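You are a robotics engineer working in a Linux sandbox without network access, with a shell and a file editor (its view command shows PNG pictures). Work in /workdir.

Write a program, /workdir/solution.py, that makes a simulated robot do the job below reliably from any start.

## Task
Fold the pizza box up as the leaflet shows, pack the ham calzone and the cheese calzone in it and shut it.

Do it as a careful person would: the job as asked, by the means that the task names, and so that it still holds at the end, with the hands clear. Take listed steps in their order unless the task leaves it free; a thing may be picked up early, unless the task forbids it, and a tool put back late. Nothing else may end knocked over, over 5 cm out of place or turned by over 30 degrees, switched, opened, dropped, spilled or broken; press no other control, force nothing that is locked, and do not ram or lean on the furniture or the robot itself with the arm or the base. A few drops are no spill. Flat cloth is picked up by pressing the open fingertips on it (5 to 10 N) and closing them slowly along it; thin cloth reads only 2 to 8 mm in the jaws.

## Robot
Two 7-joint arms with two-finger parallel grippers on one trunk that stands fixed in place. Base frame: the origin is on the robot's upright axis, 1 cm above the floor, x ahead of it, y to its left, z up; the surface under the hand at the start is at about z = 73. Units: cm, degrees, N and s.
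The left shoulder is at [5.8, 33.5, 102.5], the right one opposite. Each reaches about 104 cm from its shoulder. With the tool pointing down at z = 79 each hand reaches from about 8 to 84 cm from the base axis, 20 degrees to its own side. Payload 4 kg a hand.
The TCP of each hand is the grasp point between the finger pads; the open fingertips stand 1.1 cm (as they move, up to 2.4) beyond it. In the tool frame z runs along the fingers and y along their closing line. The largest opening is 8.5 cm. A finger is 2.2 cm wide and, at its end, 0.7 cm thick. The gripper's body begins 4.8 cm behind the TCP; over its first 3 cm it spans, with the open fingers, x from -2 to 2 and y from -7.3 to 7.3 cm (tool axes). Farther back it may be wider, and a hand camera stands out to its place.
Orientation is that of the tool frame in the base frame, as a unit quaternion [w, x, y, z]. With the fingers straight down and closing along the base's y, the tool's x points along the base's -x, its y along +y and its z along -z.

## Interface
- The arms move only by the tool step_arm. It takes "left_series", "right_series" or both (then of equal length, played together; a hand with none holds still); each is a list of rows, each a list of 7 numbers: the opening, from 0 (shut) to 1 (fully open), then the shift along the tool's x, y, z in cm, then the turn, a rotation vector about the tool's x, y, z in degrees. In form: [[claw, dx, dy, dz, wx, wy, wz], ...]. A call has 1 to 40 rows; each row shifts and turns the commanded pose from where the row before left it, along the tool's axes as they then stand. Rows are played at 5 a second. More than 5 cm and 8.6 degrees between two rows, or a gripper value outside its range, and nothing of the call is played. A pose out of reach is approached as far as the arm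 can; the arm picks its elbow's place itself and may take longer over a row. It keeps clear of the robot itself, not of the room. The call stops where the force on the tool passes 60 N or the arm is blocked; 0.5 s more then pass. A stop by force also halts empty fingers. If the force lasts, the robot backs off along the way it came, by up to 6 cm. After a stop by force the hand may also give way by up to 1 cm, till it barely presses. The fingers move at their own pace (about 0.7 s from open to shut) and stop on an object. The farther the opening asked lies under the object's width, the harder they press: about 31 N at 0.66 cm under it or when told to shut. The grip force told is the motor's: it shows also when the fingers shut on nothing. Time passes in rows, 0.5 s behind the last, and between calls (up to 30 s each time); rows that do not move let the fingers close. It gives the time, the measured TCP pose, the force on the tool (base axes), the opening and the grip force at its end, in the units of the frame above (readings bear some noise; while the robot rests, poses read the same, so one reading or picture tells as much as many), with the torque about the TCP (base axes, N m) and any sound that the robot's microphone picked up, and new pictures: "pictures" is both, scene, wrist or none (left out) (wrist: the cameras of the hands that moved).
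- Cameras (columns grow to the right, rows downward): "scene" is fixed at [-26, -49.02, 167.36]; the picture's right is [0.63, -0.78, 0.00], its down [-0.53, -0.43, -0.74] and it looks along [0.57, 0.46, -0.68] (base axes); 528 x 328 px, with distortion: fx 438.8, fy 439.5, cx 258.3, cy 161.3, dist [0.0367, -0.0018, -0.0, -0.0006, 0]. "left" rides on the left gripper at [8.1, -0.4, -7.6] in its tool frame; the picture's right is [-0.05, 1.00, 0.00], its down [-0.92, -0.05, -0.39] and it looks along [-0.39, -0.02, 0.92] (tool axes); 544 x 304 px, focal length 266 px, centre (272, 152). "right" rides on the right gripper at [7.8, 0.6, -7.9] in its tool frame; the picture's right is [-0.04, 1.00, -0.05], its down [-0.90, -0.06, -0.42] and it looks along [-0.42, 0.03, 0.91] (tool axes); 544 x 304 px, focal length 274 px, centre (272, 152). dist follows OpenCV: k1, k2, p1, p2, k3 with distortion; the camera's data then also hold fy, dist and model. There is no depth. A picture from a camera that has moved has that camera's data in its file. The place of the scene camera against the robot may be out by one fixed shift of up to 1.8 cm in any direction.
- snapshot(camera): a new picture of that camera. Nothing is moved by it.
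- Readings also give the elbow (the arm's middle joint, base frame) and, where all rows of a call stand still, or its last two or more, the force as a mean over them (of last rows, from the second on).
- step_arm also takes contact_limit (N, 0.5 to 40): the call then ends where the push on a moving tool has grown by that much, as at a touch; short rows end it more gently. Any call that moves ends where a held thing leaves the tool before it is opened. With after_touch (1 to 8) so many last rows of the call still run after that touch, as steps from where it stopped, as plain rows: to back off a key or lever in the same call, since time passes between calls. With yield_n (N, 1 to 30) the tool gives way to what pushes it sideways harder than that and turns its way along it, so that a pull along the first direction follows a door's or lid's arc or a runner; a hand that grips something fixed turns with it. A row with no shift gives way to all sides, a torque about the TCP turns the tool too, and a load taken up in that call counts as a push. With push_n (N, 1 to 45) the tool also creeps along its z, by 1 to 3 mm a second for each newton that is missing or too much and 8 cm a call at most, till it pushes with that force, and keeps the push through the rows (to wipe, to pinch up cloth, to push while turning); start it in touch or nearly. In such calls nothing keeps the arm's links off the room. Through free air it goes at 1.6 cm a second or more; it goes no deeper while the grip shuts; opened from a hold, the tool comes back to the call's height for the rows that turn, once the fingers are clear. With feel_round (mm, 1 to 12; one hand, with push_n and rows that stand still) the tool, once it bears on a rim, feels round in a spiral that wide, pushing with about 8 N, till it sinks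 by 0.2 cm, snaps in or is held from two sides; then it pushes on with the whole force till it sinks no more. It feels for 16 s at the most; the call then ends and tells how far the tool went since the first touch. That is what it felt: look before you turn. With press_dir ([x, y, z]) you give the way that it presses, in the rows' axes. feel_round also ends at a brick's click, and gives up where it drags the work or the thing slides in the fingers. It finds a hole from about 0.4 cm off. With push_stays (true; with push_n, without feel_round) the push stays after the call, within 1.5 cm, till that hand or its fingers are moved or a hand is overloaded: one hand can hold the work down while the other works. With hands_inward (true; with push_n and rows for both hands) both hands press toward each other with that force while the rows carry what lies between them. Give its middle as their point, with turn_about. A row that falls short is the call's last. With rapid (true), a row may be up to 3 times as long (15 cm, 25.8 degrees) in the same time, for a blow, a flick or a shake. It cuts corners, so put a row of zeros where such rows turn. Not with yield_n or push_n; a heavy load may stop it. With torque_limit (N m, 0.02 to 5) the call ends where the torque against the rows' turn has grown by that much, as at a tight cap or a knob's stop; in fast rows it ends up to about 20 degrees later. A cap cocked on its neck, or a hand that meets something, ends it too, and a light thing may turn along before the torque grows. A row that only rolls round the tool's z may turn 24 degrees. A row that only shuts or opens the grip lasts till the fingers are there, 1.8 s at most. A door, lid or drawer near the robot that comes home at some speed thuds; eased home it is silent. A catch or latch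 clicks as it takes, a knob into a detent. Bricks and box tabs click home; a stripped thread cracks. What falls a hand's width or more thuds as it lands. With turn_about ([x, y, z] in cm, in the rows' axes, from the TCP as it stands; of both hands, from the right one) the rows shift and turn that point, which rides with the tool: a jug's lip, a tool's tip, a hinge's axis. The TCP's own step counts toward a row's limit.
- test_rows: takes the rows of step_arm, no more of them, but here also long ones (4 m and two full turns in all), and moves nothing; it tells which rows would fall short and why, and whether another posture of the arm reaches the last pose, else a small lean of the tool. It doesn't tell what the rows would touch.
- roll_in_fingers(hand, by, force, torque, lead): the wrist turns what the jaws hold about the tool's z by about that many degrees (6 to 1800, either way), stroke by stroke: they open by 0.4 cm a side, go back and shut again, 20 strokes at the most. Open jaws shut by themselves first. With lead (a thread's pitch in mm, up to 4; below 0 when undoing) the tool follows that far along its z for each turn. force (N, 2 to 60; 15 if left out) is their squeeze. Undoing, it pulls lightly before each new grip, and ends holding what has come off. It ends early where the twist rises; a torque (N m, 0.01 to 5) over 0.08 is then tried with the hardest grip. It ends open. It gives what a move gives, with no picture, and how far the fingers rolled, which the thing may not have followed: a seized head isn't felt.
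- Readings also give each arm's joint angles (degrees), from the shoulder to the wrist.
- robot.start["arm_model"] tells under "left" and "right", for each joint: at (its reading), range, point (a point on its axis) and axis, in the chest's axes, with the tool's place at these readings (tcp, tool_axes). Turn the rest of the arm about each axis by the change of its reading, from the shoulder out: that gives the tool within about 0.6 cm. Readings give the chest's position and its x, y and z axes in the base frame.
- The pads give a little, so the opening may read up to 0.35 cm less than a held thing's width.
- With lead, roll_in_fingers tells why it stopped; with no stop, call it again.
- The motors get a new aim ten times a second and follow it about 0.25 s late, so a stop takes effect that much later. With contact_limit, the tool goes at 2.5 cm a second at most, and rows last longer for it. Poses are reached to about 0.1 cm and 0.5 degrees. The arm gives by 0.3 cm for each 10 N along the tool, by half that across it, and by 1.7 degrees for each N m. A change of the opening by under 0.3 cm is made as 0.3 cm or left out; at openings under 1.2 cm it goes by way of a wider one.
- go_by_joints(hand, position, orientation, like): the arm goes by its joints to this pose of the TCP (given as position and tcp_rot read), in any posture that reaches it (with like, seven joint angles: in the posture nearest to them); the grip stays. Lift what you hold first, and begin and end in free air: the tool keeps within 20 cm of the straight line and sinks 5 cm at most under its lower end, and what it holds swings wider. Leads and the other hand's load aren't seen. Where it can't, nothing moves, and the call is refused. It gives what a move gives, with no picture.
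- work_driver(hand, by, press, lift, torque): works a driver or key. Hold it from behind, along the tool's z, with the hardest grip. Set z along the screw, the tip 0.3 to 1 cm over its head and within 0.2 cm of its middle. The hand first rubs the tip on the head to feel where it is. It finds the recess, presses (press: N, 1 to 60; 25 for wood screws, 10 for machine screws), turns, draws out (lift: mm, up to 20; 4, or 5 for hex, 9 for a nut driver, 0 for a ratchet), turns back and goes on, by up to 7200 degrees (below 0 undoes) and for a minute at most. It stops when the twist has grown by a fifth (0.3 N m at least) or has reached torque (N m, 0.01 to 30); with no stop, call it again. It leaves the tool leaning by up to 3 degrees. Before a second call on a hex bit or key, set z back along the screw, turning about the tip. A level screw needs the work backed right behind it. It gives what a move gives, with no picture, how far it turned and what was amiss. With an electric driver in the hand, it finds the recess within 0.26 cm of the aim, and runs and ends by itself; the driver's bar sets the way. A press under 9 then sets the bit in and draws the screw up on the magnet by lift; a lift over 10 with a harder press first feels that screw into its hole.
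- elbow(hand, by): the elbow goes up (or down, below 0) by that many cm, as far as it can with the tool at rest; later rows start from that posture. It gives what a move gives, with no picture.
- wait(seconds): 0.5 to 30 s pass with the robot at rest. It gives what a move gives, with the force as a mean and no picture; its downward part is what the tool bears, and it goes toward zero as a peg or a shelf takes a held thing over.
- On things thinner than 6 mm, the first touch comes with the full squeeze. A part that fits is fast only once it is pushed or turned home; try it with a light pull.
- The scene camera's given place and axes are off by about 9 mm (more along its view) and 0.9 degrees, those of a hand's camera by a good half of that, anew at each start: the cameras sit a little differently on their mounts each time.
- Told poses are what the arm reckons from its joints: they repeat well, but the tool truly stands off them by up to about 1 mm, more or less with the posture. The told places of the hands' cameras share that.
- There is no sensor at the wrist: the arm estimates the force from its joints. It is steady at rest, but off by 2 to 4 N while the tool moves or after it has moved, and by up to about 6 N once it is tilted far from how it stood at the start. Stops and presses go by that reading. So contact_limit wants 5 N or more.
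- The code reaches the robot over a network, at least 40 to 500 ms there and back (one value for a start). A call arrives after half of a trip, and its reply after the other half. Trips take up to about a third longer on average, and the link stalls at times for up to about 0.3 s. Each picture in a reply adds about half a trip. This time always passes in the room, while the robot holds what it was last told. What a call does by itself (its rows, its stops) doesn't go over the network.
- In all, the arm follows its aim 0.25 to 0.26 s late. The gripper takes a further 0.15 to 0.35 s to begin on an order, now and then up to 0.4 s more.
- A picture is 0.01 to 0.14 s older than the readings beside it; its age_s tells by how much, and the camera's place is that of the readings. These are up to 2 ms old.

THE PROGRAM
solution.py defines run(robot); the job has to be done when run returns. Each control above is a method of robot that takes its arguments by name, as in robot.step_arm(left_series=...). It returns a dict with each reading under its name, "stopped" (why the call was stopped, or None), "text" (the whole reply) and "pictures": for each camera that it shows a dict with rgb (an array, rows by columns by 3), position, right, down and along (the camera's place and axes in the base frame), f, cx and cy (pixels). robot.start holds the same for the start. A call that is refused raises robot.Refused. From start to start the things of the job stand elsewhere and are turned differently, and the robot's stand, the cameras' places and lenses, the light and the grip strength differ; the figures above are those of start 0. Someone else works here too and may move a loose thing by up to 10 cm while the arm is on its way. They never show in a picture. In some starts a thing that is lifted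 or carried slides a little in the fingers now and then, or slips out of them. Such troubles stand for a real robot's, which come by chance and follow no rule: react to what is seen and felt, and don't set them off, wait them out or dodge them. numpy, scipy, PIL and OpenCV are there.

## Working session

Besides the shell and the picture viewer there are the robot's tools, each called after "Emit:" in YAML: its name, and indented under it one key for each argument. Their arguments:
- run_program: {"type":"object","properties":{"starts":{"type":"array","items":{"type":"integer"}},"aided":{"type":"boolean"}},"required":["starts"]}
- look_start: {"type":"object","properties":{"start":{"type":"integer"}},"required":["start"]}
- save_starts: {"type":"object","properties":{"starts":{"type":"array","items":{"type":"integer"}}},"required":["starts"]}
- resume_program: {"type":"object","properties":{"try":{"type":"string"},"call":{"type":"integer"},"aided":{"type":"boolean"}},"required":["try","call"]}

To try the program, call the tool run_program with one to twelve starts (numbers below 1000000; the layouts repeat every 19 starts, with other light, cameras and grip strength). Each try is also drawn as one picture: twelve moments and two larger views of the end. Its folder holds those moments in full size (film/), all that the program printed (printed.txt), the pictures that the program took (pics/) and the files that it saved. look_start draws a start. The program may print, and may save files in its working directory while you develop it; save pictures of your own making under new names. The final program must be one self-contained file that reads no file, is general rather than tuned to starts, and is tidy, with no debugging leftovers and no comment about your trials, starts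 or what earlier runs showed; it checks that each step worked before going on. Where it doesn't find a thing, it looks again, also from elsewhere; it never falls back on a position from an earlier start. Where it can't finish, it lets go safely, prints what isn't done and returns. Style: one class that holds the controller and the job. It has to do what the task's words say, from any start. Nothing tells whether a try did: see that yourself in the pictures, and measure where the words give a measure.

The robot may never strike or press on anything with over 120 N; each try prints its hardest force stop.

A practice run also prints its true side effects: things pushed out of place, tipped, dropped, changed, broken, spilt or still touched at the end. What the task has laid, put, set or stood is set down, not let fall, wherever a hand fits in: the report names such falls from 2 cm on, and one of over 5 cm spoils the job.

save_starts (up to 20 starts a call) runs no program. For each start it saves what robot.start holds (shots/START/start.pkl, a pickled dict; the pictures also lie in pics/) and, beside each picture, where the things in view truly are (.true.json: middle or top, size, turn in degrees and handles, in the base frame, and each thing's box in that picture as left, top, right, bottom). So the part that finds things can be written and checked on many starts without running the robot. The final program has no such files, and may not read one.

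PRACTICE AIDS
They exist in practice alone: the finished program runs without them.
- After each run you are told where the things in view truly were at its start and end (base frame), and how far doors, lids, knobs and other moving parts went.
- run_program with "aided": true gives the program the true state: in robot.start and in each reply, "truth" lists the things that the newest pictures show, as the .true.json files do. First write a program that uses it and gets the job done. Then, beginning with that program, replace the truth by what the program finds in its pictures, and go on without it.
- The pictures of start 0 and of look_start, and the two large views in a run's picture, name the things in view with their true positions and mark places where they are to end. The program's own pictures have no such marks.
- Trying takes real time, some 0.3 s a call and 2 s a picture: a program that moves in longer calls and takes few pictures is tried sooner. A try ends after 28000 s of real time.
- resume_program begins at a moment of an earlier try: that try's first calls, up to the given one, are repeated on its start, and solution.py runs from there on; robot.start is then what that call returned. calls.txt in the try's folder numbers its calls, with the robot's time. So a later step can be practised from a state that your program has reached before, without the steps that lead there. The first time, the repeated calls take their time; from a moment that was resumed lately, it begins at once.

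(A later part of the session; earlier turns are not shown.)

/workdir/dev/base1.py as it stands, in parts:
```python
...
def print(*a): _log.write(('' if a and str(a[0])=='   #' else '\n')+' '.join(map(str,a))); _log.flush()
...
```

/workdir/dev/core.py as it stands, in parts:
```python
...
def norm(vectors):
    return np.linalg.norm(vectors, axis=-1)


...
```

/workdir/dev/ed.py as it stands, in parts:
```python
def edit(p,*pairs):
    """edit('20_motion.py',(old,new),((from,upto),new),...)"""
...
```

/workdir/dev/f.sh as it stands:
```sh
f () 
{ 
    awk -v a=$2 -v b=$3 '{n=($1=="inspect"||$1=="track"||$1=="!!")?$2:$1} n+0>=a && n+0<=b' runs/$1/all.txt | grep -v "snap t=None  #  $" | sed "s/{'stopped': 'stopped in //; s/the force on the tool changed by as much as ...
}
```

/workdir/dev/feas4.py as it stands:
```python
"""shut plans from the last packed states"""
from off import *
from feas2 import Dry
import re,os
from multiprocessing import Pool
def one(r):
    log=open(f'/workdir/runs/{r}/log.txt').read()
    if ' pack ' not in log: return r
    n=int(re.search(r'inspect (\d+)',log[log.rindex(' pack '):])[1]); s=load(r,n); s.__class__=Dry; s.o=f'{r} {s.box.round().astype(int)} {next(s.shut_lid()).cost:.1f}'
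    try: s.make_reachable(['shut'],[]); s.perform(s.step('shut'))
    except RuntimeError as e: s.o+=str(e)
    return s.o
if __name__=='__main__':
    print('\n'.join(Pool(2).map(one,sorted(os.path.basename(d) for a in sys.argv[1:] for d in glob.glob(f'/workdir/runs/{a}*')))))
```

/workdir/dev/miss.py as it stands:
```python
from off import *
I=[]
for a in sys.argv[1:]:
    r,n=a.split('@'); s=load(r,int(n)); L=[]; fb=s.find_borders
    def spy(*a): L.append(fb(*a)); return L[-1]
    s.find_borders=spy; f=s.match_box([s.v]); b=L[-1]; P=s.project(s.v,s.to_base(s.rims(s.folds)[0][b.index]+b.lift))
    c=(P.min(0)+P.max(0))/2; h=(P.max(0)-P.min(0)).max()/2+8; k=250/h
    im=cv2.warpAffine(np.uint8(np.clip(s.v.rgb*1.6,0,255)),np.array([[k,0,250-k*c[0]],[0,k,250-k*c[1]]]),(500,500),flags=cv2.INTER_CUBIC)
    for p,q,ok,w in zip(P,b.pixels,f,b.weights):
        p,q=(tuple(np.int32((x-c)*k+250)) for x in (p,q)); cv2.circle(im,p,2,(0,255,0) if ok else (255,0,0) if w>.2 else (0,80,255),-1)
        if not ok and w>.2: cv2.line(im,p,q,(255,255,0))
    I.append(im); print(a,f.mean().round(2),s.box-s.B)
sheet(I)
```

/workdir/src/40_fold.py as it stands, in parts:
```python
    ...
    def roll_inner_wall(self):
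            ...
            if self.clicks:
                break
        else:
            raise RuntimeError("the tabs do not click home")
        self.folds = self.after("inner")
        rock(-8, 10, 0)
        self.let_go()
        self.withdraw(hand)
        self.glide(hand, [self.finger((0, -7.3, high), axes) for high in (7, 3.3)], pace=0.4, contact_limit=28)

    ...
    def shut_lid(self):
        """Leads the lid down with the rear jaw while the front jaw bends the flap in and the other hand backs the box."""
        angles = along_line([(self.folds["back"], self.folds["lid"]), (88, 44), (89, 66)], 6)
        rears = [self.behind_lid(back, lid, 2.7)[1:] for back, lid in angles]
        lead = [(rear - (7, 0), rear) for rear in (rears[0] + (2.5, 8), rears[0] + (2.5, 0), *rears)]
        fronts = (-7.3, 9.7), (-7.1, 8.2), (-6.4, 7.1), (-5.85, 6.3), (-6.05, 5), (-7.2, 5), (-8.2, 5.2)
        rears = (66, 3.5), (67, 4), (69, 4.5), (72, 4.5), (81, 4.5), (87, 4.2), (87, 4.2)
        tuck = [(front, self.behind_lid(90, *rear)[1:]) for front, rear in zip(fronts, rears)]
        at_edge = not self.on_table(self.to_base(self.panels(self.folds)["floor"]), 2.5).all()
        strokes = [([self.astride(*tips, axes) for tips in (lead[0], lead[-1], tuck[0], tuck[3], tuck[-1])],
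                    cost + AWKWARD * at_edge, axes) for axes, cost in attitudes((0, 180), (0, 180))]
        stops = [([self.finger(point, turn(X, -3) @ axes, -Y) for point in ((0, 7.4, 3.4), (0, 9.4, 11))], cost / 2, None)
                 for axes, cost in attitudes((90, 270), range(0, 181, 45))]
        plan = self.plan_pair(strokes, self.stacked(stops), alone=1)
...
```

```bash
cd /workdir; . dev/f.sh; r=$(ls runs | tail -1); echo $r; f $r 420 480 200 | sed 's/ham\[.*//; s/che\[.*//; s/[LR]BE=[0-9]* //g'; tail -1 runs/$r/log.txt
```

```text
084_start67
420 wait # RS=90 LFE=90 RFE=90 FW=89 WT=94 IW=85 BW=46 LID=23 LW=90 RW=90 FL=58 piz[50.1 10.9 73.7 161. 0.] 
421 go_b r[0.6 12.3 30.9] F[-1 -1 -1] # 
 inspect 422 0.82 err[0. -0. 0.2] 
422 shut_lid l c2.0 lean 1 
423 go_b r[-0.4 37.9 31.6] F[0 -1 1] # LS=90 
424 go_b l[-2. 14.5 21.2] F[1 -1 0] # 
 track 425 0.75 moved[-0.2 -0.3 0.1] err[0.1 0.3 0.2]
426 step l[-2. 14.2 22.] F[1 -1 0] w7.08 g0 # 
427 step l[-2. 4.2 15.5] F[1 3 2] w7.08 g0 # BW=68 LID=30 
428 step l[-2. -6.2 9.5] F[-1 2 2] w7.08 g1 # LID=63 
429 go_b r[-0. 10.1 10.6] F[1 0 0] # BW=91 
430 step r[-0.1 8.1 3.1] F[1 1 0] # piz[50.2 11.2 73.7 161. 0.] 
431 step l[-2. -4.8 9.3] F[-1 -2 2] w5.21 g1 # LID=64 FL=61 
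433 step l[-2. -4.5 8.4] F[-2 -3 2] w5.21 g1 # BW=89 LID=70 FL=81 
435 step l[-2. -4.1 7.7] F[-1 -5 4] w5.24 g2 # BW=86 LID=75 FL=101 
437 step l[-2. -3.9 7.] F[-1 -4 2] w4.45 g2 # LID=77 FL=118 
439 step l[-2. -4. 5.9] F[1 -4 5] w4.4 g9 # LID=81 FL=121 
441 step l[-2. -4.9 5.1] F[2 -3 4] w4.73 g2 # LID=89 FL=89 
443 step l[-2. -5.3 5.2] F[0 0 0] w5.85 g0 # piz[50.3 11.5 73.7 160. 0.] 
445 step l[-2. -5.3 12.5] F[0 -1 0] w5.85 g0 # 
446 step l[-2. -5.3 12.] F[0 0 0] # 
447 step l[-0.1 -4.5 4.8] F[-1 1 3] # LID=92 FL=87 
448 step r[-0.1 10.1 3.1] F[-1 -1 0] # 
449 step l[-0.1 -4.4 8.1] F[0 2 0] # 
450 step r[-0.1 10.2 8.] F[-1 -1 0] # 
451 go_b r[-5.4 22.2 11.6] F[-1 -1 -1] # 
452 go_b r[-10.3 17.2 11.6] F[1 0 -2] # 
453 go_b l[3.3 -1.5 28.4] F[0 0 0] # 
455 go_b l[3.5 -2.7 24.7] F[-1 2 2] # 
 inspect 456 0.85 err[-0. 0.7 0.2] FL=61/87
DONE 456 1177.6 LS=90/90 RS=90/90 LBE=90/89 RBE=90/89 WT=90/94 IW=90/85 BW=90/87 LID=92/92 LW=90/90 RW=90/90 FL=61/87
```

```bash
cd /workdir; . dev/f.sh; for n in 72 64 62; do a=$(grep -m1 " roll_inner_wall " runs/083_start$n/log.txt | cut -d' ' -f1); grep -m1 " roll_inner_wall " runs/083_start$n/log.txt; b=$(grep -m1 "click" runs/083_start$n/all.txt | cut -d' ' -f1);  f 083_start$n $((b+4)) $((b+10)) 110; done; grep -h "!! 342" -B4 -A5 runs/083_start64/log.txt | cut -c1-120
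```

```text
195 roll_inner_wall  r c3.0 lean 24 26
215 step r[-1.8 -7.2 1.3] F[-2 -1 2] w0.97 g41 # 
216 step r[-1.8 -7.2 1.4] F[1 0 1] w2.53 g0 # IW=98 
217 step r[-1.8 -7.2 12.1] F[1 0 1] w2.53 g0 # 
218 step r[-1.8 -7.2 12.1] F[2 0 0] # 
219 step r[1.1 -7.1 5.] F[-1 -3 14] # 
220 step r[1.1 -7.2 8.] F[1 -1 -1] # 
221 step l[-0.3 3.9 1.1] F[0 0 -1] # 
180 roll_inner_wall  r c3.5 lean 0 26
200 step r[2. -7.3 0.9] F[4 -3 -1] w0.92 g41 # 
201 step r[2. -7.1 1.1] F[2 0 1] w2.52 g0 # 
202 step r[2. -7. 12.1] F[3 -2 -1] w2.52 g0 # 
203 step r[2. -7. 12.1] F[4 -2 0] # 
204 step r[-0. -7.1 4.6] F[-7 -1 19] # WT=84 IW=95 
205 step r[-0.1 -7.1 8.] F[1 0 2] # 
206 step l[-1.1 4. 1.9] F[-1 -2 0] # 
173 roll_inner_wall  r c1.6 lean 0 26
194 step r[2.1 -7.3 0.8] F[3 -3 0] w0.92 g44 # 
195 step r[2. -7.3 0.9] F[2 1 -2] w2.53 g0 # 
196 step r[2. -7.3 12.1] F[0 1 -2] w2.53 g0 # 
197 step r[2. -7.2 12.1] F[0 0 -1] # 
198 step r[-0.1 -7.1 4.6] F[0 -5 17] # WT=87 IW=92 
199 step r[-0.2 -7. 8.1] F[-1 2 -2] # 
200 step l[0.8 3.5 1.7] F[0 -1 -3] # 
  inspect 301 0.79 err[-0.2 -0.1 -0.2] BW=19/24
301 raise_back  r c5.4 lean 28 26
  inspect 324 0.76 err[-0.1  0.1  0.2] LID=24/23
  inspect 333 0.72 err[-0.1  0.1  0.3] 
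!! 342 the work is out of reach < pack_one pack_one take_places
  inspect 344 0.65 err[-0.2  0.1 -0.5] 
348 slide_box [35.  23.9 48.1] l c0.6 lean 0 
  inspect 359 0.74 err[-0.1  0.  -0.3] 
  inspect 361 0.74 err[-0.1  0.  -0.3] 
369 pack [31.8 -9.3 74. ] 129 2.9 r c7.5 l0 spin9 h5.6
```

```bash
cd /workdir; cat > /tmp/e.py <<'E'
from ed import edit
edit('40_fold.py',('(-5.85, 6.3), (-6.05, 5)','(-6, 6.3), (-6.15, 5)'),('pace=0.4, contact_limit=28)','pace=0.4, contact_limit=38)'))
E
dev/py /tmp/e.py; cat > dev/jumps.py <<'E'
import sys,glob,re,numpy as np
for f in sorted(x for a in sys.argv[1:] for x in glob.glob(f'/workdir/runs/{a}*/all.txt')):
    last={}; step=''; out=[]
    for l in open(f):
        w=l.split()
        if len(w)>1 and w[0].isdigit() and w[1] not in('step','go_b','snap','wait'): step=w[1]
        for k,v in re.findall(r'(piz|ham|che)\[([^\]]*)\]',l):
            v=np.array(v.split(),float)
            if k in last and np.linalg.norm((v-last[k])[:2])>1.5 and step not in ('slide_box',) and not (step=='pack' and k!='piz'): out.append(f'{w[0]}:{step}:{k}{np.linalg.norm((v-last[k])[:2]):.0f}')
            last[k]=v
    if out: print(f.split('/')[-2],*out[:8])
E
python3 dev/jumps.py 06 07 083; python3 dev/mk.py dev/full.py
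```

```text
061_start29 241:roll:piz2
070_start31 171:raise_panel:piz2
072_start27 304:raise_back:piz2
079_start59 203:roll_inner_wall:piz2 222:roll_inner_wall:piz28 222:roll_inner_wall:che6
079_start61 185:roll_inner_wall:piz34
083_start72 446:shut_lid:piz13 446:shut_lid:ham12 446:shut_lid:che13 447:shut_lid:piz2 447:shut_lid:ham2 447:shut_lid:che2
```

Emit:
run_program:
  starts: [73,74,75,76,78,79,80,82,83,85,90,91]
  aided: true

```text
start 73: the program ran to its end; ended at 1185 s after 423 calls; force stops 0; side effects: none; picture: runs/085_start73/film.png
truly, at the start (base frame, cm): pizza box middle [41.1, 16.0, 73.5], turned -69.0 degrees; ham calzone middle [44.8, -5.9, 75.6], turned 60.0 degrees; pizza box inside top [41.3, 16.1, 73.6], turned -69.0 degrees; cheese calzone middle [35.4, -6.0, 75.6], turned -45.0 degrees; pizza box left lid wing middle [56.0, 31.3, 73.5], turned to 0.0 degrees (shut 90.0, open 0.0); pizza box left back ear middle [46.7, 28.7, 73.5], turned to 0.0 degrees (shut 90.0, open 0.0); pizza box lid middle [58.9, 22.9, 73.5], turned to 0.0 degrees (shut 90.0, open 0.0); pizza box back wall middle [50.3, 19.6, 73.5], turned to -0.0 degrees (shut 90.0, open 0.0); pizza box left side middle [37.5, 25.1, 73.5], turned to 0.0 degrees (shut 90.0, open 0.0); pizza box lid flap middle [67.2, 26.1, 73.5], turned to 0.0 degrees (shut 90.0, open 0.0); pizza box right lid wing middle [62.4, 14.8, 73.5], turned to 0.0 degrees (shut 90.0, open 0.0); pizza box right back ear middle [53.7, 10.4, 73.5], turned to 0.0 degrees (shut 90.0, open 0.0); baking board middle [41.6, -7.6, 73.8], turned -82.0 degrees; pizza box right side middle [44.7, 6.8, 73.5], turned to 0.0 degrees (shut 90.0, open 0.0); pizza box left front ear middle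 [28.2, 21.5, 73.5], turned to -0.0 degrees (shut 90.0, open 0.0); pizza box front wall middle [31.9, 12.4, 73.5], turned to -0.0 degrees (shut 90.0, open 0.0)
truly, at the end (base frame, cm): pizza box inside top [43.5, 17.3, 73.6], turned -170.0 degrees; pizza box back wall middle [44.8, 9.8, 75.7], turned to 86.9 degrees (shut 90.0, open 0.0); baking board middle [41.6, -7.6, 73.8], turned -82.0 degrees; pizza box left lid wing middle [50.7, 18.3, 76.3], turned to 87.5 degrees (shut 90.0, open 0.0); pizza box lid middle [43.6, 16.8, 77.9], turned to 92.0 degrees (shut 90.0, open 0.0); pizza box left side middle [51.0, 18.8, 75.7], turned to 89.9 degrees (shut 90.0, open 0.0); pizza box wall top middle [42.2, 24.7, 77.8], turned to 94.2 degrees (shut 90.0, open 0.0); pizza box lid flap middle [42.3, 23.9, 76.3], turned to 87.2 degrees (shut 90.0, open 0.0); pizza box right lid wing middle [36.4, 15.8, 76.3], turned to 88.1 degrees (shut 90.0, open 0.0); pizza box inner wall middle [42.3, 24.3, 75.6], turned to 84.9 degrees (shut 90.0, open 0.0); pizza box right side middle [35.9, 16.2, 75.7], turned to 89.8 degrees (shut 90.0, open 0.0); pizza box front wall middle [42.1, 25.0, 75.7], turned to 89.3 degrees (shut 90.0, open 0.0); box leaflet middle [89.6, 17.0, 86.6], turned -81.0 degrees
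truly, parts that move: pizza box left lid wing turns from 90 (shut) to 0 (open) degrees: 0 at the start, 0 to 159.6 on the way, 87.5 at the end; pizza box left back ear turns from 90 (shut) to 0 (open) degrees: 0 at the start, -70.4 to 156.8 on the way, 89.3 at the end; pizza box lid turns from 90 (shut) to 0 (open) degrees: 0 at the start, -21.3 to 92 on the way, 92 at the end; pizza box back wall turns from 90 (shut) to 0 (open) degrees: -0 at the start, -0.3 to 90.6 on the way, 86.9 at the end; pizza box left side turns from 90 (shut) to 0 (open) degrees: 0 at the start, 0 to 157.6 on the way, 89.9 at the end; pizza box lid flap turns from 90 (shut) to 0 (open) degrees: 0 at the start, 0 to 105.6 on the way, 87.2 at the end; pizza box right lid wing turns from 90 (shut) to 0 (open) degrees: 0 at the start, 0 to 160.7 on the way, 88.1 at the end; pizza box right back ear turns from 90 (shut) to 0 (open) degrees: 0 at the start, -76.1 to 159.6 on the way, 89.3 at the end

start 74: the program ran to its end; ended at 1178 s after 432 calls; force stops 0; side effects: cheese calzone was let fall 3 cm into its place; picture: runs/085_start74/film.png
truly, at the start (base frame, cm): pizza box middle [60.1, 19.5, 74.5], turned -79.0 degrees; ham calzone middle [63.5, -3.5, 76.6], turned 115.0 degrees; pizza box inside top [60.3, 19.6, 74.7], turned -79.0 degrees; cheese calzone middle [74.2, -4.0, 76.6], turned -37.0 degrees; pizza box left side middle [58.3, 29.2, 74.5], turned to 0.0 degrees (shut 90.0, open 0.0); pizza box left front ear middle [48.5, 27.3, 74.5], turned to -0.0 degrees (shut 90.0, open 0.0); pizza box left back ear middle [67.9, 31.0, 74.5], turned to 0.0 degrees (shut 90.0, open 0.0); pizza box front wall middle [50.5, 17.7, 74.5], turned to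 -0.0 degrees (shut 90.0, open 0.0); pizza box wall top middle [48.0, 17.2, 74.5], turned to -0.0 degrees (shut 90.0, open 0.0); pizza box inner wall middle [45.6, 16.8, 74.5], turned to -0.0 degrees (shut 90.0, open 0.0); pizza box back wall middle [69.8, 21.4, 74.5], turned to -0.0 degrees (shut 90.0, open 0.0); pizza box right side middle [62.0, 9.9, 74.5], turned to 0.0 degrees (shut 90.0, open 0.0); pizza box right front ear middle [52.1, 8.0, 74.5], turned to -0.0 degrees (shut 90.0, open 0.0); pizza box left lid wing middle [77.6, 31.8, 74.5], turned to 0.0 degrees (shut 90.0, open 0.0); pizza box right back ear middle [71.6, 11.7, 74.5], turned to 0.0 degrees (shut 90.0, open 0.0); pizza box lid middle [78.9, 23.1, 74.5], turned to 0.0 degrees (shut 90.0, open 0.0)
truly, at the end (base frame, cm): pizza box middle [56.6, 15.4, 74.5], turned 1.0 degrees; ham calzone middle [53.6, 16.0, 76.0], turned 91.0 degrees; pizza box inside top [56.6, 15.5, 74.7], turned 1.0 degrees; cheese calzone middle [74.2, -3.7, 76.6], turned -38.0 degrees; baking board middle [68.7, -4.8, 74.9], turned -86.0 degrees; pizza box wall top middle [56.7, 8.0, 78.8], turned to 90.2 degrees (shut 90.0, open 0.0); pizza box front wall middle [56.7, 7.7, 76.7], turned to 89.3 degrees (shut 90.0, open 0.0); pizza box right side middle [64.3, 15.5, 76.7], turned to 89.2 degrees (shut 90.0, open 0.0); pizza box right back ear middle [61.7, 23.0, 76.7], turned to 85.6 degrees (shut 90.0, open 0.0); pizza box left side middle [49.0, 15.3, 76.7], turned to 90.1 degrees (shut 90.0, open 0.0); pizza box back wall middle [56.5, 24.5, 76.1], turned to 46.1 degrees (shut 90.0, open 0.0); pizza box left back ear middle [51.3, 22.8, 76.7], turned to 86.5 degrees (shut 90.0, open 0.0); pizza box lid middle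 [56.4, 28.5, 84.3], turned to 23.1 degrees (shut 90.0, open 0.0); box leaflet middle [110.3, 18.6, 87.7], turned -82.0 degrees
truly, parts that move: pizza box left side turns from 90 (shut) to 0 (open) degrees: 0 at the start, 0 to 160.9 on the way, 90.1 at the end; pizza box left front ear turns from 90 (shut) to 0 (open) degrees: -0 at the start, -78.9 to 149.8 on the way, 89.5 at the end; pizza box left back ear turns from 90 (shut) to 0 (open) degrees: 0 at the start, -78.9 to 155.1 on the way, 86.5 at the end; pizza box front wall turns from 90 (shut) to 0 (open) degrees: -0 at the start, -0 to 90.7 on the way, 89.3 at the end; pizza box wall top turns from 90 (shut) to 0 (open) degrees: -0 at the start, -0.3 to 98.1 on the way, 90.2 at the end; pizza box inner wall turns from 90 (shut) to 0 (open) degrees: -0 at the start, -2.5 to 107.6 on the way, 88.9 at the end; pizza box back wall turns from 90 (shut) to 0 (open) degrees: -0 at the start, -0.1 to 90.6 on the way, 46.1 at the end; pizza box right side turns from 90 (shut) to 0 (open) degrees: 0 at the start, 0 to 159.8 on the way, 89.2 at the end

start 75: the program ran to its end; ended at 1276 s after 408 calls; force stops 0; side effects: none; picture: runs/085_start75/film.png
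truly, at the start (base frame, cm): pizza box middle [59.9, 13.5, 74.8], turned -103.0 degrees; ham calzone middle [56.7, -7.2, 76.8], turned -83.0 degrees; pizza box inside top [60.1, 13.5, 74.9], turned -103.0 degrees; cheese calzone middle [63.6, -14.4, 76.8], turned 78.0 degrees; pizza box front wall middle [50.3, 15.7, 74.8], turned to -0.0 degrees (shut 90.0, open 0.0); pizza box wall top middle [47.9, 16.2, 74.8], turned to -0.0 degrees (shut 90.0, open 0.0); pizza box left front ear middle [52.3, 25.3, 74.8], turned to -0.0 degrees (shut 90.0, open 0.0); pizza box inner wall middle [45.5, 16.8, 74.8], turned to -0.0 degrees (shut 90.0, open 0.0); pizza box left side middle [62.1, 23.1, 74.8], turned to 0.0 degrees (shut 90.0, open 0.0); pizza box right front ear middle [48.0, 6.2, 74.8], turned to -0.0 degrees (shut 90.0, open 0.0); pizza box right side middle [57.8, 3.9, 74.8], turned to 0.0 degrees (shut 90.0, open 0.0); baking board middle [61.6, -11.0, 75.1], turned -118.0 degrees; pizza box back wall middle [69.5, 11.3, 74.8], turned to -0.0 degrees (shut 90.0, open 0.0); pizza box left back ear middle [71.6, 20.9, 74.8], turned to 0.0 degrees (shut 90.0, open 0.0); pizza box right back ear middle [67.3, 1.8, 74.8], turned to 0.0 degrees (shut 90.0, open 0.0); pizza box lid middle [78.6, 9.3, 74.8], turned to 0.0 degrees (shut 90.0, open 0.0)
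truly, at the end (base frame, cm): pizza box middle [62.8, 12.6, 74.8], turned 47.0 degrees; ham calzone middle [60.1, 11.0, 76.2], turned -42.0 degrees; pizza box inside top [62.7, 12.7, 74.9], turned 47.0 degrees; cheese calzone middle [64.4, 15.2, 76.2], turned 135.0 degrees; pizza box right back ear middle [60.9, 21.4, 76.9], turned to 89.3 degrees (shut 90.0, open 0.0); pizza box back wall middle [57.1, 17.9, 77.0], turned to 87.0 degrees (shut 90.0, open 0.0); pizza box left back ear middle [53.9, 13.7, 76.9], turned to 89.3 degrees (shut 90.0, open 0.0); pizza box right lid wing middle [67.4, 18.2, 77.4], turned to 87.5 degrees (shut 90.0, open 0.0); pizza box wall top middle [68.2, 7.6, 79.1], turned to 94.4 degrees (shut 90.0, open 0.0); pizza box right side middle [68.0, 18.2, 77.0], turned to 89.8 degrees (shut 90.0, open 0.0); pizza box lid middle [62.3, 13.1, 79.1], turned to 93.1 degrees (shut 90.0, open 0.0); pizza box left lid wing middle [57.6, 7.6, 77.4], turned to 89.7 degrees (shut 90.0, open 0.0); pizza box left side middle [57.6, 7.0, 77.0], turned to 90.2 degrees (shut 90.0, open 0.0); pizza box lid flap middle [67.6, 8.2, 77.3], turned to 86.3 degrees (shut 90.0, open 0.0); pizza box inner wall middle [67.9, 7.9, 76.9], turned to 84.6 degrees (shut 90.0, open 0.0); pizza box front wall middle [68.4, 7.4, 77.0], turned to 89.3 degrees (shut 90.0, open 0.0)
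truly, parts that move: pizza box front wall turns from 90 (shut) to 0 (open) degrees: -0 at the start, -0 to 90.7 on the way, 89.3 at the end; pizza box wall top turns from 90 (shut) to 0 (open) degrees: -0 at the start, -0 to 98.1 on the way, 94.4 at the end; pizza box left front ear turns from 90 (shut) to 0 (open) degrees: -0 at the start, -78.5 to 151.3 on the way, 89.5 at the end; pizza box inner wall turns from 90 (shut) to 0 (open) degrees: -0 at the start, -3.5 to 101.3 on the way, 84.6 at the end; pizza box left side turns from 90 (shut) to 0 (open) degrees: 0 at the start, 0 to 160.8 on the way, 90.2 at the end; pizza box right front ear turns from 90 (shut) to 0 (open) degrees: -0 at the start, -72 to 159.8 on the way, 89.5 at the end; pizza box right side turns from 90 (shut) to 0 (open) degrees: 0 at the start, 0 to 158.9 on the way, 89.8 at the end; pizza box back wall turns from 90 (shut) to 0 (open) degrees: -0 at the start, -0.1 to 90.6 on the way, 87 at the end

start 76: the program ran to its end; ended at 1063 s after 392 calls; force stops 0; side effects: none; picture: runs/085_start76/film.png
truly, at the start (base frame, cm): pizza box middle [42.9, 13.3, 73.2], turned -129.0 degrees; ham calzone middle [43.5, -13.1, 75.2], turned 135.0 degrees; pizza box inside top [43.0, 13.2, 73.3], turned -129.0 degrees; cheese calzone middle [32.9, -13.6, 75.2], turned 67.0 degrees; pizza box right lid wing middle [52.3, -5.8, 73.2], turned to 0.0 degrees (shut 90.0, open 0.0); baking board middle [38.5, -12.9, 73.5], turned -96.0 degrees; pizza box right back ear middle [44.2, -0.4, 73.2], turned to 0.0 degrees (shut 90.0, open 0.0); pizza box lid flap middle [64.5, -4.3, 73.2], turned to 0.0 degrees (shut 90.0, open 0.0); casserole middle [74.5, -41.7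, 98.5], turned -94.0 degrees; casserole lid middle [74.5, -41.7, 106.0], turned -94.0 degrees; pizza box lid middle [57.7, 1.2, 73.2], turned to 0.0 degrees (shut 90.0, open 0.0); pizza box left side middle [49.1, 20.9, 73.2], turned to 0.0 degrees (shut 90.0, open 0.0); pizza box front wall middle [35.2, 19.5, 73.2], turned to -0.0 degrees (shut 90.0, open 0.0); pizza box wall top middle [33.3, 21.1, 73.2], turned to 0.0 degrees (shut 90.0, open 0.0); pizza box left front ear middle [41.3, 27.3, 73.2], turned to -0.0 degrees (shut 90.0, open 0.0); pizza box back wall middle [50.5, 7.1, 73.2], turned to -0.0 degrees (shut 90.0, open 0.0)
truly, at the end (base frame, cm): pizza box middle [55.8, 7.2, 73.2], turned 61.0 degrees; pizza box inside top [55.6, 7.3, 73.3], turned 61.0 degrees; baking board middle [38.5, -12.9, 73.5], turned -96.0 degrees; pizza box lid middle [55.1, 7.5, 77.6], turned to 92.2 degrees (shut 90.0, open 0.0); pizza box wall top middle [62.2, 3.6, 77.4], turned to 95.1 degrees (shut 90.0, open 0.0); pizza box left lid wing middle [51.9, 1.0, 75.9], turned to 87.8 degrees (shut 90.0, open 0.0); pizza box left side middle [52.1, 0.5, 75.3], turned to 89.8 degrees (shut 90.0, open 0.0); pizza box lid flap middle [61.5, 4.0, 76.0], turned to 87.0 degrees (shut 90.0, open 0.0); pizza box left back ear middle [46.8, 6.2, 75.3], turned to 89.3 degrees (shut 90.0, open 0.0); pizza box inner wall middle [61.9, 3.8, 75.3], turned to 83.9 degrees (shut 90.0, open 0.0); pizza box front wall middle [62.5, 3.5, 75.3], turned to 89.3 degrees (shut 90.0, open 0.0); pizza box back wall middle [49.0, 11.0, 75.3], turned to 87.0 degrees (shut 90.0, open 0.0); pizza box right lid wing middle [58.9, 13.7, 75.9], turned to 89.2 degrees (shut 90.0, open 0.0); pizza box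 right side middle [59.5, 13.9, 75.3], turned to 90.0 degrees (shut 90.0, open 0.0); box leaflet middle [83.1, 4.0, 86.3], turned -99.0 degrees
truly, parts that move: pizza box right lid wing turns from 90 (shut) to 0 (open) degrees: 0 at the start, 0 to 162.2 on the way, 89.2 at the end; pizza box right back ear turns from 90 (shut) to 0 (open) degrees: 0 at the start, -78.5 to 155.5 on the way, 89.3 at the end; pizza box lid flap turns from 90 (shut) to 0 (open) degrees: 0 at the start, 0 to 102.3 on the way, 87 at the end; pizza box lid turns from 90 (shut) to 0 (open) degrees: 0 at the start, -9.2 to 92.2 on the way, 92.2 at the end; pizza box left side turns from 90 (shut) to 0 (open) degrees: 0 at the start, 0 to 161.1 on the way, 89.8 at the end; pizza box front wall turns from 90 (shut) to 0 (open) degrees: -0 at the start, -0 to 90.7 on the way, 89.3 at the end; pizza box wall top turns from 90 (shut) to 0 (open) degrees: 0 at the start, -0.1 to 98.1 on the way, 95.1 at the end; pizza box left front ear turns from 90 (shut) to 0 (open) degrees: -0 at the start, -78.9 to 156.6 on the way, 89.5 at the end

start 78: the program ran to its end; ended at 1301 s after 449 calls; force stops 0; side effects: none; picture: runs/085_start78/film.png
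truly, at the start (base frame, cm): pizza box middle [58.3, 17.5, 74.7], turned -109.0 degrees; ham calzone middle [48.3, -8.0, 76.8], turned -142.0 degrees; pizza box inside top [58.4, 17.5, 74.8], turned -109.0 degrees; cheese calzone middle [58.7, -5.4, 76.8], turned -125.0 degrees; pizza box wall top middle [46.6, 21.5, 74.7], turned to -0.0 degrees (shut 90.0, open 0.0); pizza box inner wall middle [44.3, 22.3, 74.7], turned to -0.0 degrees (shut 90.0, open 0.0); pizza box front wall middle [49.0, 20.7, 74.7], turned to -0.0 degrees (shut 90.0, open 0.0); pizza box left front ear middle [52.0, 30.1, 74.7], turned to -0.0 degrees (shut 90.0, open 0.0); baking board middle [54.5, -6.0, 75.0], turned 84.0 degrees; pizza box left side middle [61.5, 26.8, 74.7], turned to 0.0 degrees (shut 90.0, open 0.0); pizza box right front ear middle [45.6, 11.5, 74.7], turned to -0.0 degrees (shut 90.0, open 0.0); pizza box right side middle [55.1, 8.3, 74.7], turned to 0.0 degrees (shut 90.0, open 0.0); pizza box right back ear middle [64.3, 5.1, 74.7], turned to 0.0 degrees (shut 90.0, open 0.0); pizza box back wall middle [67.6, 14.4, 74.7], turned to -0.0 degrees (shut 90.0, open 0.0); pizza box left back ear middle [70.7, 23.6, 74.7], turned to 0.0 degrees (shut 90.0, open 0.0); pizza box right lid wing middle [73.8, 2.9, 74.7], turned to 0.0 degrees (shut 90.0, open 0.0)
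truly, at the end (base frame, cm): pizza box inside top [59.8, 20.0, 74.8], turned 151.0 degrees; baking board middle [54.5, -6.0, 75.0], turned 84.0 degrees; pizza box left back ear middle [60.8, 11.2, 76.8], turned to 89.3 degrees (shut 90.0, open 0.0); pizza box back wall middle [56.0, 13.4, 76.8], turned to 86.9 degrees (shut 90.0, open 0.0); pizza box wall top middle [63.5, 26.5, 79.0], turned to 94.5 degrees (shut 90.0, open 0.0); pizza box lid middle [59.5, 19.5, 79.1], turned to 92.0 degrees (shut 90.0, open 0.0); pizza box left lid wing middle [66.0, 16.2, 77.5], turned to 87.5 degrees (shut 90.0, open 0.0); pizza box lid flap middle [63.1, 25.8, 77.5], turned to 87.2 degrees (shut 90.0, open 0.0); pizza box left side middle [66.5, 16.4, 76.8], turned to 89.8 degrees (shut 90.0, open 0.0); pizza box right lid wing middle [53.4, 23.3, 77.5], turned to 88.8 degrees (shut 90.0, open 0.0); pizza box inner wall middle [63.3, 26.2, 76.8], turned to 84.5 degrees (shut 90.0, open 0.0); pizza box front wall middle [63.6, 26.8, 76.8], turned to 89.3 degrees (shut 90.0, open 0.0); pizza box right side middle [53.2, 23.9, 76.8], turned to 89.9 degrees (shut 90.0, open 0.0)
truly, parts that move: pizza box wall top turns from 90 (shut) to 0 (open) degrees: -0 at the start, -1.3 to 98.2 on the way, 94.5 at the end; pizza box inner wall turns from 90 (shut) to 0 (open) degrees: -0 at the start, -1.1 to 103.8 on the way, 84.5 at the end; pizza box front wall turns from 90 (shut) to 0 (open) degrees: -0 at the start, -0 to 90.8 on the way, 89.3 at the end; pizza box left front ear turns from 90 (shut) to 0 (open) degrees: -0 at the start, -77.3 to 152.5 on the way, 89.5 at the end; pizza box left side turns from 90 (shut) to 0 (open) degrees: 0 at the start, 0 to 160.4 on the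 way, 89.8 at the end; pizza box right front ear turns from 90 (shut) to 0 (open) degrees: -0 at the start, -73.5 to 149.6 on the way, 89.5 at the end; pizza box right side turns from 90 (shut) to 0 (open) degrees: 0 at the start, 0 to 160.2 on the way, 89.9 at the end; pizza box right back ear turns from 90 (shut) to 0 (open) degrees: 0 at the start, -76.5 to 147.2 on the way, 89.3 at the end

start 79: the program ran to its end; ended at 1248 s after 461 calls; force stops 0; side effects: none; picture: runs/085_start79/film.png
truly, at the start (base frame, cm): pizza box middle [55.8, 29.1, 73.8], turned -25.0 degrees; ham calzone middle [76.3, 6.2, 75.9], turned -60.0 degrees; pizza box inside top [55.8, 29.2, 74.0], turned -25.0 degrees; cheese calzone middle [83.7, 8.6, 75.9], turned -70.0 degrees; pizza box lid middle [63.7, 46.5, 73.8], turned to 0.0 degrees (shut 90.0, open 0.0); pizza box left lid wing middle [55.8, 50.4, 73.8], turned to 0.0 degrees (shut 90.0, open 0.0); pizza box lid flap middle [67.4, 54.5, 73.8], turned to 0.0 degrees (shut 90.0, open 0.0); pizza box back wall middle [59.9, 38.0, 73.8], turned to -0.0 degrees (shut 90.0, open 0.0); pizza box left back ear middle [50.9, 42.0, 73.8], turned to 0.0 degrees (shut 90.0, open 0.0); pizza box right lid wing middle [71.9, 43.0, 73.8], turned to 0.0 degrees (shut 90.0, open 0.0); pizza box right back ear middle [68.7, 33.9, 73.8], turned to 0.0 degrees (shut 90.0, open 0.0); pizza box left side middle [46.8, 33.2, 73.8], turned to 0.0 degrees (shut 90.0, open 0.0); pizza box right side middle [64.7, 25.0, 73.8], turned to 0.0 degrees (shut 90.0, open 0.0); pizza box inner wall middle [49.6, 15.6, 73.8], turned to 0.0 degrees (shut 90.0, open 0.0); pizza box wall top middle [50.6, 17.9, 73.8],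 turned to 0.0 degrees (shut 90.0, open 0.0); pizza box right front ear middle [60.5, 15.9, 73.8], turned to -0.0 degrees (shut 90.0, open 0.0)
truly, at the end (base frame, cm): pizza box middle [56.7, 14.4, 73.8], turned 64.0 degrees; ham calzone middle [54.9, 11.9, 75.3], turned -28.0 degrees; pizza box inside top [56.5, 14.5, 74.0], turned 64.0 degrees; cheese calzone middle [57.4, 17.3, 75.3], turned -24.0 degrees; pizza box wall top middle [63.3, 11.2, 78.1], turned to 94.0 degrees (shut 90.0, open 0.0); pizza box lid middle [56.0, 14.7, 78.2], turned to 92.5 degrees (shut 90.0, open 0.0); pizza box lid flap middle [62.6, 11.5, 76.6], turned to 86.8 degrees (shut 90.0, open 0.0); pizza box inner wall middle [63.0, 11.4, 76.0], turned to 85.0 degrees (shut 90.0, open 0.0); pizza box front wall middle [63.6, 11.0, 76.0], turned to 89.3 degrees (shut 90.0, open 0.0); pizza box back wall middle [49.7, 17.8, 76.0], turned to 87.0 degrees (shut 90.0, open 0.0); pizza box left back ear middle [47.8, 12.9, 76.0], turned to 89.3 degrees (shut 90.0, open 0.0); pizza box right back ear middle [52.3, 22.3, 76.0], turned to 89.3 degrees (shut 90.0, open 0.0); pizza box right lid wing middle [59.5, 21.1, 76.6], turned to 87.5 degrees (shut 90.0, open 0.0); pizza box left lid wing middle [53.1, 8.0, 76.6], turned to 87.5 degrees (shut 90.0, open 0.0); pizza box right side middle [60.0, 21.3, 76.0], turned to 90.0 degrees (shut 90.0, open 0.0); pizza box left side middle [53.4, 7.5, 76.0], turned to 90.0 degrees (shut 90.0, open 0.0)
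truly, parts that move: pizza box lid turns from 90 (shut) to 0 (open) degrees: 0 at the start, -0.4 to 92.5 on the way, 92.5 at the end; pizza box left lid wing turns from 90 (shut) to 0 (open) degrees: 0 at the start, 0 to 155.7 on the way, 87.5 at the end; pizza box lid flap turns from 90 (shut) to 0 (open) degrees: 0 at the start, 0 to 107.1 on the way, 86.8 at the end; pizza box back wall turns from 90 (shut) to 0 (open) degrees: -0 at the start, -0.1 to 90.6 on the way, 87 at the end; pizza box left back ear turns from 90 (shut) to 0 (open) degrees: 0 at the start, -70.1 to 157.1 on the way, 89.3 at the end; pizza box right lid wing turns from 90 (shut) to 0 (open) degrees: 0 at the start, 0 to 156.2 on the way, 87.5 at the end; pizza box right back ear turns from 90 (shut) to 0 (open) degrees: 0 at the start, -74.9 to 157.1 on the way, 89.3 at the end; pizza box left side turns from 90 (shut) to 0 (open) degrees: 0 at the start, 0 to 158.3 on the way, 90 at the end

start 80: the program ran to its end; ended at 1238 s after 447 calls; force stops 0; side effects: none; picture: runs/085_start80/film.png
truly, at the start (base frame, cm): pizza box middle [68.7, 12.4, 74.7], turned 25.0 degrees; ham calzone middle [62.6, -11.3, 76.9], turned 115.0 degrees; pizza box inside top [68.7, 12.6, 74.9], turned 25.0 degrees; cheese calzone middle [70.9, -16.0, 76.9], turned 75.0 degrees; pizza box left lid wing middle [52.6, 26.3, 74.7], turned to 0.0 degrees (shut 90.0, open 0.0); pizza box left back ear middle [55.7, 17.2, 74.7], turned to 0.0 degrees (shut 90.0, open 0.0); pizza box lid middle [60.7, 29.8, 74.7], turned to -0.0 degrees (shut 90.0, open 0.0); pizza box lid flap middle [57.0, 37.8, 74.7], turned to 0.0 degrees (shut 90.0, open 0.0); pizza box back wall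 middle [64.6, 21.3, 74.7], turned to -0.0 degrees (shut 90.0, open 0.0); pizza box right lid wing middle [68.6, 33.7, 74.7], turned to 0.0 degrees (shut 90.0, open 0.0); pizza box left side middle [59.8, 8.3, 74.7], turned to 0.0 degrees (shut 90.0, open 0.0); pizza box right back ear middle [73.5, 25.4, 74.7], turned to 0.0 degrees (shut 90.0, open 0.0); baking board middle [67.6, -14.4, 75.1], turned 79.0 degrees; pizza box left front ear middle [64.0, -0.8, 74.7], turned to -0.0 degrees (shut 90.0, open 0.0); pizza box right side middle [77.6, 16.5, 74.7], turned to -0.0 degrees (shut 90.0, open 0.0)
truly, at the end (base frame, cm): pizza box inside top [67.0, 10.3, 74.9], turned 24.0 degrees; pizza box lid middle [66.8, 10.8, 79.1], turned to 92.7 degrees (shut 90.0, open 0.0); pizza box wall top middle [70.0, 3.4, 79.0], turned to 93.9 degrees (shut 90.0, open 0.0); pizza box left lid wing middle [60.3, 7.6, 77.5], turned to 89.0 degrees (shut 90.0, open 0.0); pizza box lid flap middle [69.7, 4.2, 77.4], turned to 86.6 degrees (shut 90.0, open 0.0); pizza box left side middle [60.1, 7.1, 76.9], turned to 90.1 degrees (shut 90.0, open 0.0); pizza box inner wall middle [69.9, 3.8, 76.9], turned to 85.1 degrees (shut 90.0, open 0.0); pizza box front wall middle [70.2, 3.1, 76.9], turned to 89.3 degrees (shut 90.0, open 0.0); pizza box right lid wing middle [73.5, 13.5, 77.5], turned to 88.7 degrees (shut 90.0, open 0.0); pizza box back wall middle [63.9, 17.3, 76.9], turned to 87.0 degrees (shut 90.0, open 0.0); pizza box right side middle [74.0, 13.3, 76.9], turned to 89.7 degrees (shut 90.0, open 0.0); baking board middle [67.6, -14.4, 75.1], turned 79.0 degrees
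truly, parts that move: pizza box left lid wing turns from 90 (shut) to 0 (open) degrees: 0 at the start, 0 to 161.1 on the way, 89 at the end; pizza box left back ear turns from 90 (shut) to 0 (open) degrees: 0 at the start, -78 to 152.6 on the way, 89.3 at the end; pizza box lid turns from 90 (shut) to 0 (open) degrees: -0 at the start, -4.9 to 92.7 on the way, 92.7 at the end; pizza box lid flap turns from 90 (shut) to 0 (open) degrees: 0 at the start, 0 to 107.2 on the way, 86.6 at the end; pizza box back wall turns from 90 (shut) to 0 (open) degrees: -0 at the start, -0.1 to 90.6 on the way, 87 at the end; pizza box right lid wing turns from 90 (shut) to 0 (open) degrees: 0 at the start, 0 to 160.4 on the way, 88.7 at the end; pizza box left side turns from 90 (shut) to 0 (open) degrees: 0 at the start, 0 to 160.6 on the way, 90.1 at the end; pizza box right back ear turns from 90 (shut) to 0 (open) degrees: 0 at the start, -35.5 to 145.3 on the way, 89.3 at the end

start 82: the program ran to its end; ended at 1138 s after 425 calls; force stops 0; side effects: none; picture: runs/085_start82/film.png
truly, at the start (base frame, cm): pizza box middle [43.0, 18.3, 75.0], turned -45.0 degrees; ham calzone middle [51.7, -8.1, 77.2], turned 126.0 degrees; pizza box inside top [43.1, 18.5, 75.2], turned -45.0 degrees; cheese calzone middle [41.5, -10.2, 77.2], turned 56.0 degrees; pizza box back wall middle [49.9, 25.3, 75.0], turned to -0.0 degrees (shut 90.0, open 0.0); pizza box left back ear middle [43.0, 32.2, 75.0], turned to 0.0 degrees (shut 90.0, open 0.0); pizza box lid middle [56.5, 31.8, 75.0], turned to 0.0 degrees (shut 90.0, open 0.0); pizza box left side middle [36.0, 25.3, 75.0], turned to 0.0 degrees (shut 90.0, open 0.0); pizza box left lid wing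 middle [50.5, 38.3, 75.0], turned to 0.0 degrees (shut 90.0, open 0.0); pizza box right back ear middle [56.8, 18.3, 75.0], turned to 0.0 degrees (shut 90.0, open 0.0); baking board middle [46.7, -8.9, 75.4], turned -88.0 degrees; pizza box right lid wing middle [62.9, 25.8, 75.0], turned to 0.0 degrees (shut 90.0, open 0.0); pizza box right side middle [49.9, 11.4, 75.0], turned to 0.0 degrees (shut 90.0, open 0.0); pizza box lid flap middle [62.8, 38.1, 75.0], turned to 0.0 degrees (shut 90.0, open 0.0); pizza box front wall middle [36.0, 11.4, 75.0], turned to -0.0 degrees (shut 90.0, open 0.0); pizza box left front ear middle [28.9, 18.2, 75.0], turned to -0.0 degrees (shut 90.0, open 0.0)
truly, at the end (base frame, cm): pizza box inside top [49.8, 13.7, 75.2], turned 34.0 degrees; baking board middle [46.7, -8.9, 75.4], turned -88.0 degrees; pizza box lid middle [49.5, 14.2, 79.4], turned to 92.2 degrees (shut 90.0, open 0.0); pizza box wall top middle [54.1, 7.5, 79.3], turned to 94.8 degrees (shut 90.0, open 0.0); pizza box lid flap middle [53.6, 8.2, 77.8], turned to 87.0 degrees (shut 90.0, open 0.0); pizza box left lid wing middle [43.7, 9.8, 77.8], turned to 87.6 degrees (shut 90.0, open 0.0); pizza box left side middle [43.6, 9.3, 77.2], turned to 90.0 degrees (shut 90.0, open 0.0); pizza box inner wall middle [53.8, 7.8, 77.2], turned to 84.3 degrees (shut 90.0, open 0.0); pizza box front wall middle [54.2, 7.2, 77.2], turned to 89.4 degrees (shut 90.0, open 0.0); pizza box right lid wing middle [55.7, 18.0, 77.8], turned to 87.6 degrees (shut 90.0, open 0.0); pizza box back wall middle [45.6, 20.0, 77.2], turned to 86.9 degrees (shut 90.0, open 0.0); pizza box right side middle [56.3, 17.9, 77.2], turned to 90.1 degrees (shut 90.0, open 0.0); box leaflet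 middle [84.5, 17.6, 88.2], turned -85.0 degrees
truly, parts that move: pizza box back wall turns from 90 (shut) to 0 (open) degrees: -0 at the start, -0.1 to 90.6 on the way, 86.9 at the end; pizza box left back ear turns from 90 (shut) to 0 (open) degrees: 0 at the start, -75.9 to 155.9 on the way, 89.3 at the end; pizza box lid turns from 90 (shut) to 0 (open) degrees: 0 at the start, -15.7 to 92.2 on the way, 92.2 at the end; pizza box left side turns from 90 (shut) to 0 (open) degrees: 0 at the start, 0 to 160.8 on the way, 90 at the end; pizza box left lid wing turns from 90 (shut) to 0 (open) degrees: 0 at the start, 0 to 159.1 on the way, 87.6 at the end; pizza box right back ear turns from 90 (shut) to 0 (open) degrees: 0 at the start, -77.3 to 160.3 on the way, 89.3 at the end; pizza box right lid wing turns from 90 (shut) to 0 (open) degrees: 0 at the start, 0 to 157.2 on the way, 87.6 at the end; pizza box right side turns from 90 (shut) to 0 (open) degrees: 0 at the start, 0 to 160.4 on the way, 90.1 at the end

start 83: the program ran to its end; ended at 1162 s after 442 calls; force stops 0; side effects: none; picture: runs/085_start83/film.png
truly, at the start (base frame, cm): pizza box middle [39.6, 21.5, 73.2], turned 8.0 degrees; ham calzone middle [32.0, -9.4, 75.3], turned 131.0 degrees; pizza box inside top [39.5, 21.7, 73.4], turned 8.0 degrees; cheese calzone middle [38.2, -5.9, 75.3], turned -63.0 degrees; pizza box right back ear middle [47.9, 32.5, 73.2], turned to 0.0 degrees (shut 90.0, open 0.0); pizza box right lid wing middle [45.7, 41.9, 73.2], turned to 0.0 degrees (shut 90.0, open 0.0); pizza box back wall middle [38.2, 31.2, 73.2], turned to -0.0 degrees (shut 90.0, open 0.0); pizza box lid middle [37.0, 40.4, 73.2], turned to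 0.0 degrees (shut 90.0, open 0.0); pizza box right side middle [49.3, 22.8, 73.2], turned to 0.0 degrees (shut 90.0, open 0.0); baking board middle [35.6, -6.9, 73.5], turned -93.0 degrees; pizza box lid flap middle [35.7, 49.2, 73.2], turned to 0.0 degrees (shut 90.0, open 0.0); casserole middle [77.9, -34.5, 98.7], turned -89.0 degrees; pizza box left lid wing middle [28.2, 39.5, 73.2], turned to 0.0 degrees (shut 90.0, open 0.0); pizza box left back ear middle [28.5, 29.8, 73.2], turned to 0.0 degrees (shut 90.0, open 0.0); pizza box inner wall middle [41.6, 6.9, 73.2], turned to 0.0 degrees (shut 90.0, open 0.0); pizza box wall top middle [41.3, 9.3, 73.2], turned to 0.0 degrees (shut 90.0, open 0.0)
truly, at the end (base frame, cm): pizza box middle [43.2, 12.9, 73.2], turned 1.0 degrees; ham calzone middle [40.3, 13.3, 74.6], turned 92.0 degrees; pizza box inside top [43.2, 13.1, 73.4], turned 1.0 degrees; cheese calzone middle [46.3, 13.5, 74.6], turned -88.0 degrees; pizza box wall top middle [43.3, 5.6, 77.5], turned to 94.3 degrees (shut 90.0, open 0.0); pizza box lid middle [43.1, 13.6, 77.6], turned to 92.2 degrees (shut 90.0, open 0.0); pizza box lid flap middle [43.3, 6.4, 76.0], turned to 87.1 degrees (shut 90.0, open 0.0); pizza box inner wall middle [43.3, 5.9, 75.4], turned to 84.7 degrees (shut 90.0, open 0.0); pizza box front wall middle [43.3, 5.2, 75.4], turned to 89.3 degrees (shut 90.0, open 0.0); pizza box back wall middle [43.0, 20.7, 75.4], turned to 87.0 degrees (shut 90.0, open 0.0); pizza box left back ear middle [37.8, 20.1, 75.4], turned to 89.3 degrees (shut 90.0, open 0.0); pizza box right back ear middle [48.2, 20.4, 75.4], turned to 89.3 degrees (shut 90.0, open 0.0); pizza box left lid wing middle [36.0, 13.2, 76.0], turned to 90.0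 degrees (shut 90.0, open 0.0); pizza box right lid wing middle [50.4, 13.5, 76.0], turned to 88.0 degrees (shut 90.0, open 0.0); pizza box left side middle [35.5, 12.7, 75.4], turned to 90.1 degrees (shut 90.0, open 0.0); pizza box right side middle [50.8, 13.1, 75.4], turned to 89.9 degrees (shut 90.0, open 0.0)
truly, parts that move: pizza box right back ear turns from 90 (shut) to 0 (open) degrees: 0 at the start, -77.4 to 155.8 on the way, 89.3 at the end; pizza box right lid wing turns from 90 (shut) to 0 (open) degrees: 0 at the start, 0 to 159.8 on the way, 88 at the end; pizza box back wall turns from 90 (shut) to 0 (open) degrees: -0 at the start, -0.1 to 90.6 on the way, 87 at the end; pizza box lid turns from 90 (shut) to 0 (open) degrees: 0 at the start, -7.6 to 92.2 on the way, 92.2 at the end; pizza box right side turns from 90 (shut) to 0 (open) degrees: 0 at the start, 0 to 160.5 on the way, 89.9 at the end; pizza box lid flap turns from 90 (shut) to 0 (open) degrees: 0 at the start, 0 to 107.8 on the way, 87.1 at the end; pizza box left lid wing turns from 90 (shut) to 0 (open) degrees: 0 at the start, -0.1 to 163.9 on the way, 90 at the end; pizza box left back ear turns from 90 (shut) to 0 (open) degrees: 0 at the start, -77.6 to 155.9 on the way, 89.3 at the end

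start 85: the program ran to its end; ended at 1163 s after 413 calls; force stops 0; side effects: none; picture: runs/085_start85/film.png
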